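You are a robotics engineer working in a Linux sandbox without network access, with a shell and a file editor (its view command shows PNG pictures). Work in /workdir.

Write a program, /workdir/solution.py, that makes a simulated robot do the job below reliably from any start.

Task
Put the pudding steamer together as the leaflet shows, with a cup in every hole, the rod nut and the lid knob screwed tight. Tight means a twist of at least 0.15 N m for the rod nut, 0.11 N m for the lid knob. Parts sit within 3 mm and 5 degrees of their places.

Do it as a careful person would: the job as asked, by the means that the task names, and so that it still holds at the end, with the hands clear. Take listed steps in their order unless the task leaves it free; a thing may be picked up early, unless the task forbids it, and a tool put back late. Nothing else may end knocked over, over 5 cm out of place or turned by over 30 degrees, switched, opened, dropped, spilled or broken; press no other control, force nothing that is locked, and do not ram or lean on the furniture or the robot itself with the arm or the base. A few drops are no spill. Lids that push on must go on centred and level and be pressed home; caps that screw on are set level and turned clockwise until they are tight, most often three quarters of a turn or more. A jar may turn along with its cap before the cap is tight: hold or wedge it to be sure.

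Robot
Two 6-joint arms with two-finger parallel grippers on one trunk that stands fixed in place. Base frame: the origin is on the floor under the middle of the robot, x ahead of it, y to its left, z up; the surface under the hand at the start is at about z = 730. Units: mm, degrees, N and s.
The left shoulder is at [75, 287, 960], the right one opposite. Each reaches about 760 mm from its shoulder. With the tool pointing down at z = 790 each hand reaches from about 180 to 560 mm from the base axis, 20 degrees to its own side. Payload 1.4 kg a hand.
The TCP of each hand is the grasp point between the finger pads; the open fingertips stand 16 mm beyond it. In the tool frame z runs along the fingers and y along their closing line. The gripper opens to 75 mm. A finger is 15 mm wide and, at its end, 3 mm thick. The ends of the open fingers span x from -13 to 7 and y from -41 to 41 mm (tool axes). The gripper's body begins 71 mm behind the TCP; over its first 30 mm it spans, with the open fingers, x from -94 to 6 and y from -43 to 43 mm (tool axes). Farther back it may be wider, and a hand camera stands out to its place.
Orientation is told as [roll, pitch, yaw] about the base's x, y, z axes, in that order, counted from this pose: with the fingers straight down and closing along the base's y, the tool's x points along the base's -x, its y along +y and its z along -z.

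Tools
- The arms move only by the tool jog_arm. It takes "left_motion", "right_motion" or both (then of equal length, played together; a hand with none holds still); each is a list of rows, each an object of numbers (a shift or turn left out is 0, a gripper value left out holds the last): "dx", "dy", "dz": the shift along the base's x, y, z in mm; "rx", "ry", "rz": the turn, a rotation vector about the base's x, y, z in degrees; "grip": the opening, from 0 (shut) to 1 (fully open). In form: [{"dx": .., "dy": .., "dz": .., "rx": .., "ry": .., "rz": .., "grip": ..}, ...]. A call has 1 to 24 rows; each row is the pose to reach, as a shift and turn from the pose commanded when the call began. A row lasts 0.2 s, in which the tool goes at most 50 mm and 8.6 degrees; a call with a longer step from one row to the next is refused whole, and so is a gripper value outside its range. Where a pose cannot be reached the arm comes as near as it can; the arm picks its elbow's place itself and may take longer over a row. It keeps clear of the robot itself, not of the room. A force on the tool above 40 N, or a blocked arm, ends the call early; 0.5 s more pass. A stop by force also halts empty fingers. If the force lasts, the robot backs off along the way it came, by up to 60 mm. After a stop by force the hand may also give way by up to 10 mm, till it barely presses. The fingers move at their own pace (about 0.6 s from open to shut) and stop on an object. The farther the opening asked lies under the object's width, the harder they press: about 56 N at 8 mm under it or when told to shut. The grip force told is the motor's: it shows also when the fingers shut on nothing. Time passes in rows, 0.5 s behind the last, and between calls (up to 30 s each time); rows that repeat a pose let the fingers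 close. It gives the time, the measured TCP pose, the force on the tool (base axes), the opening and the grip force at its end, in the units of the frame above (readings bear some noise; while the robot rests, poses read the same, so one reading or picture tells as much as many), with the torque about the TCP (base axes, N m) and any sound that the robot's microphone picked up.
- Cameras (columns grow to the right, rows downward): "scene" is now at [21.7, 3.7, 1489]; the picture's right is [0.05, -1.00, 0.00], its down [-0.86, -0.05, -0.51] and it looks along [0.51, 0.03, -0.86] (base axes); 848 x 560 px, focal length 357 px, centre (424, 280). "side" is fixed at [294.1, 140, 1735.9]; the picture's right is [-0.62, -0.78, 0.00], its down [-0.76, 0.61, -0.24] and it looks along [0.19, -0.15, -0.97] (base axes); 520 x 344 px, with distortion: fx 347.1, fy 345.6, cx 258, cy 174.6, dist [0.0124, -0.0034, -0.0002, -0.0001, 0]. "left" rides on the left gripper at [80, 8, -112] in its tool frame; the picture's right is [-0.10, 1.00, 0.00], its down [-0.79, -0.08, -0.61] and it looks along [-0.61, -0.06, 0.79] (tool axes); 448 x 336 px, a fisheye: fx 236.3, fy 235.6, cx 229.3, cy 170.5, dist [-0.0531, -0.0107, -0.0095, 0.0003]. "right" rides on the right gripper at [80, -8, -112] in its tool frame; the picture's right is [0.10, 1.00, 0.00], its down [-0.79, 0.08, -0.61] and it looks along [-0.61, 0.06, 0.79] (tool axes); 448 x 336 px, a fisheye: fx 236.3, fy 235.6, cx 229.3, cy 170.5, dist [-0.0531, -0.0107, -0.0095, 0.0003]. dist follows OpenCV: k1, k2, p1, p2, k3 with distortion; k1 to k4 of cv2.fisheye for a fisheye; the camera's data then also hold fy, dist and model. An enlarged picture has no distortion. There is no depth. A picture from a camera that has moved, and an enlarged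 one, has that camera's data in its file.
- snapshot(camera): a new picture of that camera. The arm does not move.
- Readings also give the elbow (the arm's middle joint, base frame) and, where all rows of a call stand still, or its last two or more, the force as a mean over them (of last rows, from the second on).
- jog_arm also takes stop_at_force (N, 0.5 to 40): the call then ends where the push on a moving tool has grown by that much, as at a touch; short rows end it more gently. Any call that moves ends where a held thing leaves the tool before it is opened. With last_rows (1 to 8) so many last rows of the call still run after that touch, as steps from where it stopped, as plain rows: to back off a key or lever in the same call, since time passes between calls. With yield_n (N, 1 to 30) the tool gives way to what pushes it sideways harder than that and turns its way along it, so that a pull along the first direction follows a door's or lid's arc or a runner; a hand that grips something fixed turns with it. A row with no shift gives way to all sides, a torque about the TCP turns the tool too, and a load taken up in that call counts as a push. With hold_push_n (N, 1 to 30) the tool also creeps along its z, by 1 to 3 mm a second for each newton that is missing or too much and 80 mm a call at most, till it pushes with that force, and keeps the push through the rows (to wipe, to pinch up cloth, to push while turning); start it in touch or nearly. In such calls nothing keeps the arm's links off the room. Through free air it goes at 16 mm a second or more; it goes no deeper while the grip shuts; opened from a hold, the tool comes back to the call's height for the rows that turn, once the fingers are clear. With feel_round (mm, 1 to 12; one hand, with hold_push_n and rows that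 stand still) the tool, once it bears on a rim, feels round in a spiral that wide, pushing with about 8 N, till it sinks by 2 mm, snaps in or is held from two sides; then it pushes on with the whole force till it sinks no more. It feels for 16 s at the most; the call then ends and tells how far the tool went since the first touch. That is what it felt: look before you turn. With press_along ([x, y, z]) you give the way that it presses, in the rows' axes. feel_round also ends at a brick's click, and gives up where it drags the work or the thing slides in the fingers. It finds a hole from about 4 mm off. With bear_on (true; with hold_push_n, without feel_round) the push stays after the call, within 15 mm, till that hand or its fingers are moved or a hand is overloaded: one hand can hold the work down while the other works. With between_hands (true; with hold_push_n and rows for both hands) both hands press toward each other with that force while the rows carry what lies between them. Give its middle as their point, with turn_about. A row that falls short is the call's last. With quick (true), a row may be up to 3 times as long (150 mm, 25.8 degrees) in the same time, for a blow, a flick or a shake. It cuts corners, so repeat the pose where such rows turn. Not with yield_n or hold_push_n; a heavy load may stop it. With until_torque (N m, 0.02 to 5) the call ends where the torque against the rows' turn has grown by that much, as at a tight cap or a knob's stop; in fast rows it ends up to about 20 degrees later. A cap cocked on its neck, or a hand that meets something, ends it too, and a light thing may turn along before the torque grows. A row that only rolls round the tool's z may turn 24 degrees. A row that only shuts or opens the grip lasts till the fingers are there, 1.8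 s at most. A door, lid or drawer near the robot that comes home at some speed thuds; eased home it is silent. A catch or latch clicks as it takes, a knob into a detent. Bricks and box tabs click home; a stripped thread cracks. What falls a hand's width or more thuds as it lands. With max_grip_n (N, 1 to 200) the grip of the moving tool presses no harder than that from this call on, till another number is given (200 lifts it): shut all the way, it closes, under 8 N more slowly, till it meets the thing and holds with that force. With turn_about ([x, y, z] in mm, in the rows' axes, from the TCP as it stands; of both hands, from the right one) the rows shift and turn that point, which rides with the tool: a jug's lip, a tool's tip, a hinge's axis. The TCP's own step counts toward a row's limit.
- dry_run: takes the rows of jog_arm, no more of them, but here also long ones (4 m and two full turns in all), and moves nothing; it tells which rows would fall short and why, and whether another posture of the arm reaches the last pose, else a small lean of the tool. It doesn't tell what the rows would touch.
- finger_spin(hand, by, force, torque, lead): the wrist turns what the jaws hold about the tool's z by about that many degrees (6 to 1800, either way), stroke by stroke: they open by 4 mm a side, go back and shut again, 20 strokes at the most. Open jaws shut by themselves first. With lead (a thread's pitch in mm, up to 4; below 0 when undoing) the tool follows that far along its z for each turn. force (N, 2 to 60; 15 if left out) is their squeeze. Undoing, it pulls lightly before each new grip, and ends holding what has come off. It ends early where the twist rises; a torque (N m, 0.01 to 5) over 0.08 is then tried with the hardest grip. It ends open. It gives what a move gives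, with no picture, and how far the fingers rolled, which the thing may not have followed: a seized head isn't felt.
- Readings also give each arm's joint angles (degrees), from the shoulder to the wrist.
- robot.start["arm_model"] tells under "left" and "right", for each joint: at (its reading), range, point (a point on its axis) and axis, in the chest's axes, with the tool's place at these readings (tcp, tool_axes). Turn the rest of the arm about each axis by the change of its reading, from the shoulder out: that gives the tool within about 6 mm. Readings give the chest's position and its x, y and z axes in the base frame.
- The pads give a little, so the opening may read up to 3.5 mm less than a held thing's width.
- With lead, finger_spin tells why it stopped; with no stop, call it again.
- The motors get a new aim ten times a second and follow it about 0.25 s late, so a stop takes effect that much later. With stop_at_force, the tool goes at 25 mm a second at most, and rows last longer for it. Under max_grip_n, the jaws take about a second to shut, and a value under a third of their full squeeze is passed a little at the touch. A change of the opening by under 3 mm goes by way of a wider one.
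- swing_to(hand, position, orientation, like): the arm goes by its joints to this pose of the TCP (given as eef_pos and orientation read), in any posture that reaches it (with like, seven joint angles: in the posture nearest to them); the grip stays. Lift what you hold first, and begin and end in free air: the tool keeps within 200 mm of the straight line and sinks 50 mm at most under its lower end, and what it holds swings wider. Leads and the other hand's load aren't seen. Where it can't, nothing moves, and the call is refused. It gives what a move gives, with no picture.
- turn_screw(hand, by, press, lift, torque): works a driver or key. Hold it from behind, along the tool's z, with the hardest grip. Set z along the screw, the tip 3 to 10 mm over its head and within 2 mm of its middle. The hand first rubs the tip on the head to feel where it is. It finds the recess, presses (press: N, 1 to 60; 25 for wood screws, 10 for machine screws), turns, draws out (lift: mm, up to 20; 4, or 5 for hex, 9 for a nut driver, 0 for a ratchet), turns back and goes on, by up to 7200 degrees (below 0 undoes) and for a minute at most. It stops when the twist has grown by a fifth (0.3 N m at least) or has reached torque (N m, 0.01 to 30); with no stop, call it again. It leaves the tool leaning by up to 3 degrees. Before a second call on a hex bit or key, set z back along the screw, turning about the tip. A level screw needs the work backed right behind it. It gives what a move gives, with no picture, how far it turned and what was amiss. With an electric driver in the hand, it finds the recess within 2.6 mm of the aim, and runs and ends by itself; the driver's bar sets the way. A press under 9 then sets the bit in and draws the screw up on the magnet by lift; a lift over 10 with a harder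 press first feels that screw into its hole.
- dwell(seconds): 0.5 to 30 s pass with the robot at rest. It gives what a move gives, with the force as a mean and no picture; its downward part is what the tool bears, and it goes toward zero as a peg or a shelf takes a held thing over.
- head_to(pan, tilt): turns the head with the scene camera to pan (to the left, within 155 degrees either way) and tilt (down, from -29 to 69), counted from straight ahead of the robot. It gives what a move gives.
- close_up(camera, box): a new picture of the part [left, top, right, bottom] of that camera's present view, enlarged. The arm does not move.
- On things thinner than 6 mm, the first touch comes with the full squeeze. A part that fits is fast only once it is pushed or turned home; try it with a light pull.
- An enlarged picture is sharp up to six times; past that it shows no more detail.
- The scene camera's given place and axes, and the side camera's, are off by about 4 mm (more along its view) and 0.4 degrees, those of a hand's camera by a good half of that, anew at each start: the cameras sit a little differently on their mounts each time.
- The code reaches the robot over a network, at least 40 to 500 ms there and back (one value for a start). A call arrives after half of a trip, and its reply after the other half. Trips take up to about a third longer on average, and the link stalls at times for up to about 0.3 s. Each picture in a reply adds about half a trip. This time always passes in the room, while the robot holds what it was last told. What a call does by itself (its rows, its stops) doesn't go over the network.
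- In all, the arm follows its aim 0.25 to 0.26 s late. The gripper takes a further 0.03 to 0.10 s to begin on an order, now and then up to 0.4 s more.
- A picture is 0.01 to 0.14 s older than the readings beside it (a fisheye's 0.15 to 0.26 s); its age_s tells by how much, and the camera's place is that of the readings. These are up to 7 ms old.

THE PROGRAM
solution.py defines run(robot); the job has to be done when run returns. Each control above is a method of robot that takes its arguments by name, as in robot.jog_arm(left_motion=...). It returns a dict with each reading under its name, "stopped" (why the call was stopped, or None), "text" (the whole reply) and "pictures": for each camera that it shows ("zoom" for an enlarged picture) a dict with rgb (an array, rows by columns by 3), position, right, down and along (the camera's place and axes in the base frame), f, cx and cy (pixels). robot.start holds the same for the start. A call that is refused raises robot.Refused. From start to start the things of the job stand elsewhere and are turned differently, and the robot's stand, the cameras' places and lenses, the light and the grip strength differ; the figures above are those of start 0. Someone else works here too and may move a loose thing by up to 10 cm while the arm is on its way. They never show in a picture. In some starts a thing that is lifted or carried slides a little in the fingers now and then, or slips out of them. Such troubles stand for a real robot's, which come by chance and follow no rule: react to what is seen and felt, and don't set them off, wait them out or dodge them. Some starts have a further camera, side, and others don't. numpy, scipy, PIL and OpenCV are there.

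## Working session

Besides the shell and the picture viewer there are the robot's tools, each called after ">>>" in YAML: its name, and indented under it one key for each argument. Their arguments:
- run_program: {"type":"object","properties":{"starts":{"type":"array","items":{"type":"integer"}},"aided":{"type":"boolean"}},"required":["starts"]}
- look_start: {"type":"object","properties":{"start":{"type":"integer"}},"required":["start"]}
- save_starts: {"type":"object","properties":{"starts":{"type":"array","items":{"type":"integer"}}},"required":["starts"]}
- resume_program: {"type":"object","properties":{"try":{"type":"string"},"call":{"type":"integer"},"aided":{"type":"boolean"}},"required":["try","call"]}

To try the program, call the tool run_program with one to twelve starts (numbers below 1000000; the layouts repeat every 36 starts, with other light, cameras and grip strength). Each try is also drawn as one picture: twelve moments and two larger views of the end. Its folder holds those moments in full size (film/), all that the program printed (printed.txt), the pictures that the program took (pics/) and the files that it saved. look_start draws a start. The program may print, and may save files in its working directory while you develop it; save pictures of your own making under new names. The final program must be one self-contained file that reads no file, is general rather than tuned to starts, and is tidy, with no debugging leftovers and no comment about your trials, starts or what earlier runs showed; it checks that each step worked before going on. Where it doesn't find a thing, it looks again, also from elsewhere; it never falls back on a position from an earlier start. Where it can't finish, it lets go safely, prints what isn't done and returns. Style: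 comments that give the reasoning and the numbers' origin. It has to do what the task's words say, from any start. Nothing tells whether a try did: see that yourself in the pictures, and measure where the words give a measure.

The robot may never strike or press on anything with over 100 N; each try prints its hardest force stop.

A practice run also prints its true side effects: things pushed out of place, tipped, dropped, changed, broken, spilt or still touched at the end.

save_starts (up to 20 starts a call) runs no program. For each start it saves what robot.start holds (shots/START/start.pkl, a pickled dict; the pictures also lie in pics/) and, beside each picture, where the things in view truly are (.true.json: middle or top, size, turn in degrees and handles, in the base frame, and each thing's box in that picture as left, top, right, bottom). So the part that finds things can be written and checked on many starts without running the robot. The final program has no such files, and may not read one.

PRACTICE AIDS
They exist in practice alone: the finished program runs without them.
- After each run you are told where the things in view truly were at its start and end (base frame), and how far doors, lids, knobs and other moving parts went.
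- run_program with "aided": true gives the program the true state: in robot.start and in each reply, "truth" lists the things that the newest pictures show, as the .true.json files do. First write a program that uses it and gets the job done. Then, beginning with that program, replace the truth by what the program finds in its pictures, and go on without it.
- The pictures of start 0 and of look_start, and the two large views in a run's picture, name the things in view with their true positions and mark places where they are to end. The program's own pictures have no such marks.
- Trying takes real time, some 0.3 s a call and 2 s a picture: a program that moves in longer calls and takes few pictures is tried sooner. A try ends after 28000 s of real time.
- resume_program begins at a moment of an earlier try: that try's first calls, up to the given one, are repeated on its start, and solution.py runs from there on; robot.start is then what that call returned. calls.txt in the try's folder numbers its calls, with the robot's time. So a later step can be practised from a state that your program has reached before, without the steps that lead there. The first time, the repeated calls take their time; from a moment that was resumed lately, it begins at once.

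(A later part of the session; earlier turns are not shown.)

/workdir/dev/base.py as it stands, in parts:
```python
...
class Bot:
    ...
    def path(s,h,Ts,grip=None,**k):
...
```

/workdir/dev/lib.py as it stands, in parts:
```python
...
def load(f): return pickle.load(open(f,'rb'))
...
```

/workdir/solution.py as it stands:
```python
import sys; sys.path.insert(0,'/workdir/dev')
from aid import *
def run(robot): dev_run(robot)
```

>>> run_program:
  starts: [17,18,19,14]
  aided: true

```text
start 17: the program ran to its end; ended at 1646 s after 900 calls; force stops 0; side effects: none; picture: runs/034_start17/film.png
truly, at the start (base frame, mm): steamer pan middle [641.0, -126.0, 765.0], turned 92.0 degrees; footed tier middle [423.0, -110.0, 788.0], turned -90.0 degrees; spacer tube middle [373.0, -479.0, 750.0], turned -12.0 degrees; flat tier middle [590.0, -342.0, 750.0], turned -90.0 degrees; pudding cup middle [359.0, 180.0, 758.0], turned -66.0 degrees; pudding cup middle [356.0, 99.0, 758.0], turned -149.0 degrees; pudding cup middle [382.0, 1.0, 758.0], turned 90.0 degrees; pudding cup middle [442.0, 162.0, 758.0], turned -53.0 degrees; pudding cup middle [463.0, 82.0, 758.0], turned 90.0 degrees; pudding cup middle [323.0, -251.0, 751.0], turned 76.0 degrees; domed lid middle [595.0, 102.0, 791.0], turned 90.0 degrees; rod nut middle [475.0, -308.0, 751.0], turned 27.0 degrees; lid knob middle [401.0, -334.0, 756.0], turned -52.0 degrees; green t-shirt middle [486.0, 340.0, 760.0], its own corners (two of the hem, then the upper outer ends) [[507.0, 385.0, 736.0], [473.0, 333.0, 761.0], [575.0, 429.0, 736.0], [403.0, 370.0, 735.0]], the middle of its top edge [583.0, 260.0, 737.0], 20% lying open; steamer board middle [515.0, -120.0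, 741.0], turned -90.0 degrees; wash tray middle [612.0, 340.0, 755.0], turned -90.0 degrees
truly, at the end (base frame, mm): steamer pan middle [483.0, -81.0, 765.0], turned 79.0 degrees; footed tier middle [480.0, -81.0, 791.0], turned 84.0 degrees; spacer tube middle [481.0, -80.0, 790.0], turned -126.0 degrees; flat tier middle [481.0, -80.0, 818.0], turned 84.0 degrees; pudding cup middle [498.0, -119.0, 766.0], turned 88.0 degrees; pudding cup middle [438.0, -76.0, 766.0], turned 9.0 degrees; pudding cup middle [505.0, -46.0, 766.0], turned -101.0 degrees; pudding cup middle [496.0, -116.0, 809.0], turned 114.0 degrees; pudding cup middle [441.0, -76.0, 809.0], turned -104.0 degrees; pudding cup middle [505.0, -48.0, 809.0], turned -152.0 degrees; domed lid middle [483.0, -81.0, 825.0], turned 51.0 degrees; rod nut middle [480.0, -81.0, 836.0], turned -98.0 degrees; lid knob middle [483.0, -81.0, 878.0], turned 10.0 degrees; green t-shirt middle [486.0, 340.0, 760.0], its own corners (two of the hem, then the upper outer ends) [[507.0, 385.0, 736.0], [473.0, 333.0, 761.0], [575.0, 429.0, 736.0], [403.0, 370.0, 735.0]], the middle of its top edge [583.0, 260.0, 737.0], 20% lying open; folded maroon t-shirt middle [535.0, -573.0, 761.0], turned -89.0 degrees; folded grey t-shirt middle [543.0, -568.0, 740.0], turned -91.0 degrees
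The steamer is put together.

start 18: the program ran to its end; ended at 1645 s after 904 calls; force stops 0; side effects: none; picture: runs/034_start18/film.png
truly, at the start (base frame, mm): steamer pan middle [540.0, 30.0, 765.0], turned -90.0 degrees; footed tier middle [373.0, 40.0, 788.0], turned -90.0 degrees; spacer tube middle [366.0, -80.0, 762.0], turned -159.0 degrees; flat tier middle [457.0, -202.0, 750.0], turned -93.0 degrees; pudding cup middle [277.0, 320.0, 752.0], turned 69.0 degrees; pudding cup middle [338.0, 243.0, 758.0], turned -8.0 degrees; pudding cup middle [270.0, 156.0, 751.0], turned -141.0 degrees; pudding cup middle [413.0, 313.0, 758.0], turned 90.0 degrees; pudding cup middle [413.0, 232.0, 758.0], turned 90.0 degrees; pudding cup middle [413.0, 151.0, 758.0], turned 90.0 degrees; domed lid middle [545.0, 252.0, 791.0], turned 90.0 degrees; rod nut middle [602.0, -259.0, 751.0], turned 115.0 degrees; lid knob middle [296.0, -286.0, 756.0], turned 35.0 degrees; steamer board middle [465.0, 30.0, 741.0], turned -90.0 degrees; folded maroon t-shirt middle [485.0, -423.0, 761.0], turned -89.0 degrees; folded grey t-shirt middle [493.0, -418.0, 740.0], turned -91.0 degrees
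truly, at the end (base frame, mm): steamer pan middle [505.0, 34.0, 765.0], turned -92.0 degrees; footed tier middle [505.0, 34.0, 791.0], turned -93.0 degrees; spacer tube middle [505.0, 34.0, 790.0], turned -155.0 degrees; flat tier middle [505.0, 34.0, 818.0], turned -92.0 degrees; pudding cup middle [486.0, 71.0, 809.0], turned 110.0 degrees; pudding cup middle [546.0, 32.0, 766.0], turned -21.0 degrees; pudding cup middle [487.0, 70.0, 766.0], turned 46.0 degrees; pudding cup middle [483.0, -1.0, 766.0], turned -4.0 degrees; pudding cup middle [547.0, 33.0, 809.0], turned 67.0 degrees; domed lid middle [506.0, 35.0, 825.0], turned 31.0 degrees; rod nut middle [505.0, 34.0, 836.0], turned 152.0 degrees; lid knob middle [506.0, 35.0, 878.0], turned 79.0 degrees; green t-shirt middle [436.0, 490.0, 760.0], its own corners (two of the hem, then the upper outer ends) [[457.0, 535.0, 736.0], [423.0, 483.0, 761.0], [525.0, 579.0, 736.0], [353.0, 520.0, 735.0]], the middle of its top edge [533.0, 410.0, 737.0], 20% lying open; folded maroon t-shirt middle [485.0, -423.0, 761.0], turned -89.0 degrees; folded grey t-shirt middle [493.0, -418.0, 740.0], turned -91.0 degrees; wash tray middle [562.0, 490.0, 755.0], turned -90.0 degrees
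Setback: the cup is not where it was expected: 0% of its edges are seen.
The steamer is put together.

start 19: the program ran to its end; ended at 1315 s after 825 calls; force stops 0; side effects: none; picture: runs/034_start19/film.png
truly, at the start (base frame, mm): steamer pan middle [590.0, -70.0, 765.0], turned -90.0 degrees; footed tier middle [404.0, -86.0, 788.0], turned -17.0 degrees; spacer tube middle [337.0, -352.0, 750.0], turned 109.0 degrees; flat tier middle [590.0, -292.0, 750.0], turned -90.0 degrees; pudding cup middle [313.0, 205.0, 751.0], turned 39.0 degrees; pudding cup middle [382.0, 132.0, 758.0], turned 90.0 degrees; pudding cup middle [382.0, 51.0, 758.0], turned 90.0 degrees; pudding cup middle [463.0, 213.0, 758.0], turned 90.0 degrees; pudding cup middle [478.0, 122.0, 758.0], turned -173.0 degrees; pudding cup middle [463.0, 51.0, 758.0], turned 90.0 degrees; domed lid middle [619.0, 151.0, 791.0], turned 169.0 degrees; rod nut middle [329.0, -403.0, 739.0], turned 92.0 degrees; lid knob middle [432.0, -211.0, 756.0], turned -111.0 degrees; green t-shirt middle [486.0, 390.0, 760.0], its own corners (two of the hem, then the upper outer ends) [[507.0, 435.0, 736.0], [473.0, 383.0, 761.0], [575.0, 479.0, 736.0], [403.0, 420.0, 735.0]], the middle of its top edge [583.0, 310.0, 737.0], 20% lying open; steamer board middle [515.0, -70.0, 741.0], turned -90.0 degrees; wash tray middle [612.0, 390.0, 755.0], turned -90.0 degrees
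truly, at the end (base frame, mm): steamer pan middle [516.0, -88.0, 765.0], turned -92.0 degrees; footed tier middle [516.0, -87.0, 791.0], turned -88.0 degrees; spacer tube middle [516.0, -86.0, 790.0], turned 79.0 degrees; flat tier middle [515.0, -86.0, 818.0], turned -89.0 degrees; pudding cup middle [555.0, -86.0, 809.0], turned -179.0 degrees; pudding cup middle [496.0, -124.0, 766.0], turned -49.0 degrees; pudding cup middle [556.0, -85.0, 766.0], turned 3.0 degrees; pudding cup middle [494.0, -52.0, 809.0], turned 0.0 degrees; pudding cup middle [495.0, -122.0, 809.0], turned 70.0 degrees; pudding cup middle [493.0, -51.0, 766.0], turned 15.0 degrees; domed lid middle [516.0, -89.0, 825.0], turned 121.0 degrees; rod nut middle [516.0, -87.0, 836.0], turned 53.0 degrees; lid knob middle [516.0, -89.0, 878.0], turned -93.0 degrees; green t-shirt middle [486.0, 390.0, 760.0], its own corners (two of the hem, then the upper outer ends) [[507.0, 435.0, 736.0], [473.0, 383.0, 761.0], [575.0, 479.0, 736.0], [403.0, 420.0, 735.0]], the middle of its top edge [583.0, 310.0, 737.0], 20% lying open; folded maroon t-shirt middle [535.0, -523.0, 761.0], turned -89.0 degrees; folded grey t-shirt middle [543.0, -518.0, 740.0], turned -91.0 degrees
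The steamer is put together.

start 14: the program ran to its end; ended at 1425 s after 783 calls; force stops 0; side effects: none; picture: runs/034_start14/film.png
truly, at the start (base frame, mm): steamer pan middle [590.0, 30.0, 765.0], turned -90.0 degrees; footed tier middle [423.0, 40.0, 788.0], turned -90.0 degrees; spacer tube middle [408.0, -140.0, 762.0], turned 118.0 degrees; flat tier middle [590.0, -192.0, 750.0], turned -90.0 degrees; pudding cup middle [348.0, 330.0, 758.0], turned 91.0 degrees; pudding cup middle [389.0, 258.0, 758.0], turned -61.0 degrees; pudding cup middle [324.0, 163.0, 751.0], turned 174.0 degrees; pudding cup middle [463.0, 313.0, 758.0], turned 90.0 degrees; pudding cup middle [463.0, 232.0, 758.0], turned 90.0 degrees; pudding cup middle [463.0, 151.0, 758.0], turned 90.0 degrees; domed lid middle [595.0, 252.0, 791.0], turned 90.0 degrees; rod nut middle [428.0, -202.0, 751.0], turned 137.0 degrees; lid knob middle [334.0, -236.0, 744.0], turned 106.0 degrees; green t-shirt middle [486.0, 490.0, 760.0], its own corners (two of the hem, then the upper outer ends) [[507.0, 535.0, 736.0], [472.0, 483.0, 761.0], [575.0, 579.0, 736.0], [403.0, 520.0, 735.0]], the middle of its top edge [583.0, 410.0, 737.0], 20% lying open; steamer board middle [515.0, 30.0, 741.0], turned -90.0 degrees; wash tray middle [612.0, 490.0, 755.0], turned -90.0 degrees
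truly, at the end (base frame, mm): steamer pan middle [486.0, -24.0, 765.0], turned -98.0 degrees; footed tier middle [485.0, -23.0, 791.0], turned -155.0 degrees; flat tier middle [485.0, -23.0, 818.0], turned -154.0 degrees; pudding cup middle [509.0, 10.0, 766.0], turned -25.0 degrees; pudding cup middle [445.0, -20.0, 766.0], turned 145.0 degrees; pudding cup middle [503.0, -61.0, 766.0], turned 64.0 degrees; pudding cup middle [504.0, -60.0, 809.0], turned -22.0 degrees; pudding cup middle [508.0, 9.0, 809.0], turned -12.0 degrees; pudding cup middle [444.0, -21.0, 809.0], turned -24.0 degrees; domed lid middle [485.0, -23.0, 825.0], turned -57.0 degrees; rod nut middle [485.0, -23.0, 836.0], turned 86.0 degrees; lid knob middle [485.0, -23.0, 878.0], turned 40.0 degrees; green t-shirt middle [486.0, 490.0, 760.0], its own corners (two of the hem, then the upper outer ends) [[507.0, 535.0, 736.0], [472.0, 483.0, 761.0], [575.0, 579.0, 736.0], [403.0, 520.0, 735.0]], the middle of its top edge [583.0, 410.0, 737.0], 20% lying open; folded maroon t-shirt middle [535.0, -423.0, 761.0], turned -89.0 degrees; folded grey t-shirt middle [543.0, -418.0, 740.0], turned -91.0 degrees; wash tray middle [612.0, 490.0, 755.0], turned -90.0 degrees
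The steamer is put together.
```

```bash
cd /workdir/runs; n=$(grep '===== seat 11 lid' 034_start17/log.txt | head -1 | awk '{print $1}'); [ -z "$n" ] && n=$(grep '=====.* lid' 034_start17/log.txt | head -1 | awk '{print $1}'); awk -v a=$n '$1>=a' 034_start17/log.txt | grep -E '=====|centre_tiers|see_stack|put=|tighten|pass_gate|lower|survey=' | cut -c1-200 | head -70
```

```text
 596 ===== seat 10 lid clock 1108 real 1303
 596 centre_tiers 1.20 [0.1 3.2 0.0 0.0 0.0 -35.4]
 606   see_stack= [0.1 2.5 0.0 0.0 0.0 -35.9] pan[488.2 -68.1 764.6]l0 e[-6.8 4.9 -0.4]t0; foot[488.1 -70.6 791.1]l0 e[-6.9 4.4 -0.9]t0
 607   slide= centre_tiers [489.1 -70.0 853.5] miss [-1.0 0.1 -5.5 -0.3 0.4 0.1] F [-1.4 -0.5 -2.5] Tz 0.03 w 24.10
 614   land= centre_tiers miss [0.5 0.5 -0.5 0.2 0.2 0.0] F [3.3 1.2 -1.5] Tz -0.04 w 23.90
 615   slide= centre_tiers [489.3 -68.2 847.5] miss [0.7 0.8 0.9 0.2 0.0 0.1] F [2.9 1.4 0.1] Tz -0.01 w 23.90
 619   see_stack= [0.8 -1.1 0.0 0.0 0.0 0.9] pan[489.1 -67.6 764.6]l0 e[-5.9 6.4 -0.4]t0; foot[488.2 -66.4 791.1]l0 e[-5.8 5.6 0.1]t0
 635   see_stack= [1.1 -1.5 0.0 0.0 0.0 -0.2] pan[488.3 -68.2 764.6]l0 e[-6.7 5.8 -0.4]t0; foot[487.2 -66.7 791.1]l0 e[-6.8 5.3 0.1]t0
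 636   slide= centre_tiers [487.8 -66.6 857.8] miss [-1.8 -0.7 -4.3 -0.2 0.6 0.0] F [-0.7 0.0 -2.7] Tz 0.04 w 24.10
 643   land= centre_tiers miss [0.7 -0.3 2.8 -0.2 -0.3 0.1] F [0.8 0.8 1.2] Tz -0.03 w 23.80
 644   slide= centre_tiers [489.5 -68.9 851.8] miss [0.4 -0.3 5.4 -0.1 -0.4 0.2] F [-1.2 0.2 -1.4] Tz -0.02 w 23.80
 648   see_stack= [-3.8 -0.4 0.0 0.0 0.0 2.2] pan[489.2 -67.9 764.6]l0 e[-5.8 6.1 -0.4]t0; foot[493.1 -67.5 791.1]l0 e[-5.9 6.5 -4.9]t5
 660   see_stack= [-4.2 -0.2 0.0 0.0 0.0 2.5] pan[490.4 -68.3 764.6]l0 e[-4.6 5.7 -0.4]t0; foot[494.5 -68.1 791.1]l0 e[-4.5 5.9 -4.9]t5
 661   slide= centre_tiers [494.1 -66.9 855.2] miss [-2.9 -1.2 -5.4 -0.3 0.9 0.0] F [-0.6 0.2 -3.2] Tz 0.01 w 23.50
 667   land= centre_tiers miss [-0.2 0.0 0.0 0.1 0.1 0.1] F [-0.3 0.9 -0.9] Tz -0.06 w 23.30
 668   slide= centre_tiers [487.8 -68.1 849.2] miss [-0.2 0.0 2.8 0.1 0.1 0.1] F [0.3 -1.0 -1.3] Tz -0.01 w 23.30
 672   see_stack= [-0.8 -0.7 0.0 0.0 0.0 -51.6] pan[487.4 -68.7 764.6]l0 e[-3.6 6.3 -0.4]t0; foot[488.2 -68.0 791.1]l0 e[0.2 7.0 -2.9]t6
 683   see_stack= [-1.0 -1.2 0.0 0.0 0.0 -50.1] pan[485.0 -68.8 764.6]l0 e[-6.0 5.2 -0.4]t0; foot[486.1 -67.6 791.1]l0 e[-1.9 6.4 -2.9]t6
 684   slide= centre_tiers [486.5 -68.7 856.5] miss [-0.5 0.4 -4.1 -0.0 0.1 0.1] F [0.1 0.1 -1.0] Tz 0.01 w 23.70
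 691   land= centre_tiers miss [-0.4 1.0 -0.1 0.3 -0.1 0.0] F [1.4 -0.1 2.1] Tz -0.05 w 23.10
 692   slide= centre_tiers [481.7 -71.4 850.5] miss [0.0 -0.4 2.7 0.3 -0.1 -0.2] F [0.5 0.3 2.1] Tz 0.00 w 23.10
 696   see_stack= [0.1 0.5 0.0 0.0 0.0 -3.5] pan[480.9 -71.2 764.6]l0 e[-4.1 5.8 -0.4]t0; foot[480.8 -71.7 791.1]l0 e[-2.2 4.3 -3.9]t5
 717   pass_gate 68 3 False
 718     land= pass_gate miss [-1.4 1.0 -2.6 0.3 0.4 -0.2] F [-0.3 -0.9 -1.4] Tz 0.06 w 4.50
 719     slide= pass_gate [475.0 -67.8 939.6] miss [0.0 0.1 1.4 -0.2 0.0 -0.2] F [2.8 -3.7 -0.7] Tz 0.02 w 4.50
 719   pass_gate= [0.0 0.0 0.0]
 722   pass_gate 11.30 1 False
 724     land= pass_gate miss [-0.4 0.5 -1.4 0.1 0.1 0.3] F [0.7 0.3 -0.7] Tz -0.03 w 4.50
 725     slide= pass_gate [475.1 -67.7 883.0] miss [0.7 -0.5 1.5 -0.2 -0.1 0.2] F [0.4 -1.2 2.2] Tz 0.02 w 4.50
 725   pass_gate= [0.0 0.0 0.0]
 726   slide= lower [475.1 -67.7 879.7] miss [1.6 -1.3 3.6 -0.4 -0.4 0.2] F [0.0 0.4 0.5] Tz 0.04 w 4.50
 730 put= pan[478.6 -71.1 764.6]l0 e[-6.4 5.9 -0.4]t0; lid[480.8 -72.6 825.0]l0 e[-5.2 5.4 -2.0]t2
 730 ===== seat 11 knob clock 1315 real 1550
 753   pass_gate 10.40 0.60 True
 754     land= pass_gate miss [0.4 -0.3 -0.1 0.1 0.0 -0.3] F [-2.4 -1.4 -0.8] Tz -0.01 w 30.80
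 755     slide= pass_gate [472.7 -72.4 893.6] miss [1.4 0.2 8.8 0.5 -0.7 -0.2] F [3.2 0.8 3.8] Tz 0.01 w 30.80
 756     slide= pass_gate [472.7 -72.4 906.6] miss [0.6 -0.6 5.0 0.5 -0.6 -0.3] F [-2.4 -0.8 -2.4] Tz -0.01 w 30.80
 757     land= pass_gate miss [0.1 0.3 0.0 0.1 -0.0 -0.0] F [1.3 0.0 0.0] Tz -0.04 w 30.80
 758     slide= pass_gate [478.0 -74.1 892.4] miss [0.3 -0.3 4.6 0.5 -0.2 -0.2] F [1.1 -0.5 1.5] Tz -0.02 w 30.80
 758   pass_gate= [-0.1 -0.6 0.0]
 763 put= pan[477.5 -72.2 764.6]l0 e[-7.5 5.8 -0.4]t0; knob[477.7 -72.7 881.2]l0 e[-6.3 5.3 -0.8]t0
 763 ===== seat 11 knob clock 1372 real 1597
 852   tighten 70 17 0.11
 853     slide= tighten [475.4 -78.1 891.4] miss [0.2 -2.5 -2.0 -0.1 0.2 -0.3] F [1.2 0.2 16.5] Tz 0.07 w 30.40
 854     follow tighten press 17 miss [0.1 -1.5 -1.7 -0.2 0.0 -0.2] F [2.3 1.5 15.4] Tz -0.01 w 30.40
 855     follow tighten press 17 miss [-0.2 -0.8 -2.0 -0.1 -0.1 0.0] F [2.8 3.0 15.5] Tz -0.04 w 30.40
 856     follow tighten press 17 miss [0.4 -1.5 -2.2 -0.1 -0.2 -0.0] F [2.2 1.5 14.6] Tz 0.05 w 30.40
 857     follow tighten press 17 miss [0.3 -0.3 -2.4 -0.1 -0.2 -0.0] F [2.0 1.7 16.5] Tz 0.03 w 30.40
 858     follow tighten press 17 miss [0.4 -0.5 -2.6 -0.2 -0.2 0.3] F [0.9 0.9 15.0] Tz 0.04 w 30.40
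 859     follow tighten press 17 miss [0.5 -0.3 -2.8 -0.2 -0.3 -0.0] F [1.8 1.2 15.3] Tz 0.08 w 30.40
 860     follow tighten press 17 miss [0.9 -0.3 -2.4 -0.2 -0.5 0.4] F [3.2 2.4 15.5] Tz 0.02 w 30.40
 861     follow tighten press 17 miss [0.1 -0.7 -3.1 -0.4 -0.3 0.5] F [0.8 1.1 13.5] Tz 0.06 w 30.40
 862     follow tighten press 17 miss [0.3 -0.4 -3.2 -0.7 -0.2 0.3] F [-0.5 0.1 14.0] Tz 0.07 w 30.40
 863     follow tighten press 17 miss [0.6 -0.1 -3.4 -0.8 -0.1 0.2] F [-1.2 0.6 12.9] Tz 0.04 w 30.40
 864     follow tighten press 17 miss [0.8 -0.2 -3.2 -1.0 -0.3 0.6] F [0.5 0.8 14.6] Tz 0.02 w 30.40
 865     follow tighten press 17 miss [1.5 0.1 -3.2 -0.9 -0.3 0.8] F [1.3 0.6 15.6] Tz 0.04 w 30.40
 866     follow tighten press 17 miss [1.0 0.3 -3.7 -1.2 -0.3 0.6] F [-1.5 -0.7 15.2] Tz 0.06 w 30.40
 867     follow tighten press 17 miss [1.7 -0.3 -3.6 -1.3 -0.2 0.6] F [-0.8 -0.6 14.4] Tz 0.04 w 30.40
 867   tighten= -70 0.04
 875   tighten 70 17 0.11
 876     slide= tighten [474.8 -78.1 891.1] miss [1.1 -2.2 -0.4 -0.2 0.0 0.0] F [-0.2 0.3 14.9] Tz -0.01 w 30.60
 877     follow tighten press 17 miss [0.4 -1.8 -0.2 0.0 -0.2 -0.2] F [3.6 0.8 16.7] Tz 0.01 w 30.60
 878     follow tighten press 17 miss [-0.0 -1.0 -0.6 0.0 -0.3 0.0] F [2.7 2.0 15.7] Tz 0.02 w 30.60
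 879     follow tighten press 17 miss [1.0 -1.8 -0.6 -0.0 -0.3 0.1] F [4.1 1.8 17.4] Tz 0.07 w 30.60
 880     follow tighten press 17 miss [0.2 -1.0 -1.1 -0.1 -0.3 0.2] F [1.7 1.0 14.2] Tz 0.06 w 30.60
 881     follow tighten press 17 miss [1.3 -1.4 -1.0 -0.1 -0.5 0.3] F [3.3 0.6 15.1] Tz 0.05 w 30.60
 882     follow tighten press 17 miss [0.6 -0.7 -1.4 -0.3 -0.4 -0.0] F [2.1 1.6 15.0] Tz 0.04 w 30.60
 883     follow tighten press 17 miss [-0.4 -0.5 -1.8 -0.5 -0.2 -0.0] F [-0.9 0.1 15.2] Tz -0.01 w 30.60
 884     follow tighten press 17 miss [0.9 -1.2 -1.6 -0.5 -0.6 0.3] F [0.7 0.7 15.3] Tz 0.11 w 30.60
 885     follow tighten press 17 miss [1.5 -0.4 -1.6 -0.6 -0.5 0.8] F [1.1 0.9 15.3] Tz 0.19 w 30.60
```

```bash
cd /workdir/dev; cat > offs.py <<'E'
import sys,glob,pickle,os,numpy as np
for folder in sys.argv[1:]:
    last=None; out=[]
    for f in sorted(glob.glob(f'/workdir/runs/{folder}/*_locate.pkl')+glob.glob(f'/workdir/runs/{folder}/*_head_picture.pkl')):
        T={t['name']:t for t in pickle.load(open(f,'rb'))['truth'] or []}
        if 'steamer pan' in T and 'rod nut' in T and T['rod nut']['centre'][2]>830 and T['rod nut']['centre'][2]<838:
            p=T['steamer pan']; t=T.get('footed tier') or T['rod nut']; l=T.get('domed lid')
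            s=f"pan{p['centre'][:2]}y{p['yaw']} off{(np.array(t['centre'])-p['centre'])[:2]}"+(' L' if l and abs(l['centre'][2]-825)<3 else '')
            if s!=last: out.append(os.path.basename(f)[:4]+' '+s); last=s
    print(folder,*out,sep='\n  ')
E
python3 offs.py 034_start17 034_start19 033_start10
```

```text
034_start17
  0523 pan[496.0, -70.0]y92.0 off[ 0. -3.]
  0533 pan[496.0, -70.0]y92.0 off[-1. -4.]
  0543 pan[496.0, -71.0]y92.0 off[ 0. -3.]
  0553 pan[495.0, -71.0]y92.0 off[ 0. -3.]
  0563 pan[495.0, -72.0]y91.0 off[ 0. -3.]
  0573 pan[495.0, -72.0]y91.0 off[-1. -3.]
  0583 pan[495.0, -73.0]y90.0 off[ 1. -3.]
  0595 pan[495.0, -73.0]y90.0 off[ 0. -3.]
  0606 pan[495.0, -73.0]y90.0 off[ 0. -2.]
  0619 pan[495.0, -74.0]y90.0 off[-1.  2.]
  0790 pan[485.0, -78.0]y83.0 off[-3.  0.] L
  0840 pan[485.0, -79.0]y83.0 off[-3.  0.] L
  0850 pan[485.0, -79.0]y82.0 off[-3.  0.] L
  0873 pan[484.0, -79.0]y82.0 off[-3.  0.] L
  0893 pan[483.0, -81.0]y79.0 off[-3.  0.] L
034_start19
  0537 pan[518.0, -85.0]y-91.0 off[ 0. -4.]
  0557 pan[518.0, -86.0]y-91.0 off[ 0. -3.]
  0577 pan[518.0, -86.0]y-91.0 off[ 2. -2.]
  0589 pan[518.0, -86.0]y-91.0 off[2. 0.]
  0601 pan[518.0, -86.0]y-91.0 off[2. 1.]
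  0613 pan[518.0, -86.0]y-91.0 off[0. 1.]
  0642 pan[517.0, -86.0]y-91.0 off[-1.  2.]
  0653 pan[517.0, -86.0]y-91.0 off[-1.  2.] L
  0714 pan[517.0, -86.0]y-91.0 off[-1.  1.] L
  0734 pan[517.0, -87.0]y-91.0 off[-1.  2.] L
  0754 pan[517.0, -87.0]y-91.0 off[-1.  1.] L
  0804 pan[517.0, -88.0]y-91.0 off[-1.  1.] L
  0818 pan[516.0, -88.0]y-92.0 off[0. 1.] L
033_start10
  0524 pan[492.0, -120.0]y-91.0 off[3. 0.]
  0554 pan[492.0, -120.0]y-91.0 off[ 0. -1.]
  0567 pan[492.0, -120.0]y-91.0 off[-2.  1.]
  0591 pan[491.0, -120.0]y-91.0 off[-1.  1.]
  0617 pan[491.0, -120.0]y-91.0 off[-2.  1.]
  0634 pan[491.0, -120.0]y-91.0 off[-2.  0.] L
  0755 pan[491.0, -120.0]y-92.0 off[-2.  0.] L
  0812 pan[488.0, -120.0]y-108.0 off[-1.  1.] L
```

```bash
cd /workdir; wc -l src/*; cat dev/mk.sh; ls runs | tail -8
```

```text
   116 src/s1_geometry.py
   244 src/s2_parts.py
   226 src/s3_vision.py
   250 src/s4_arm.py
   254 src/s5_survey.py
   239 src/s6_scene.py
   253 src/s7_planner.py
   479 src/s8_hands.py
    89 src/s9_job.py
  2150 total
#!/bin/bash
# mk.sh [folder call [sure]] : development solution.py
cd /workdir
if [ -z "$1" ]; then A=""; else A=",('$1',$2),${3:-True}"; fi
printf "import sys; sys.path.insert(0,'/workdir/dev')\nfrom aid import *\ndef run(robot): dev_run(robot$A)\n" > solution.py
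033_start10
033_start11
033_start12
033_start3
034_start14
034_start17
034_start18
034_start19
```

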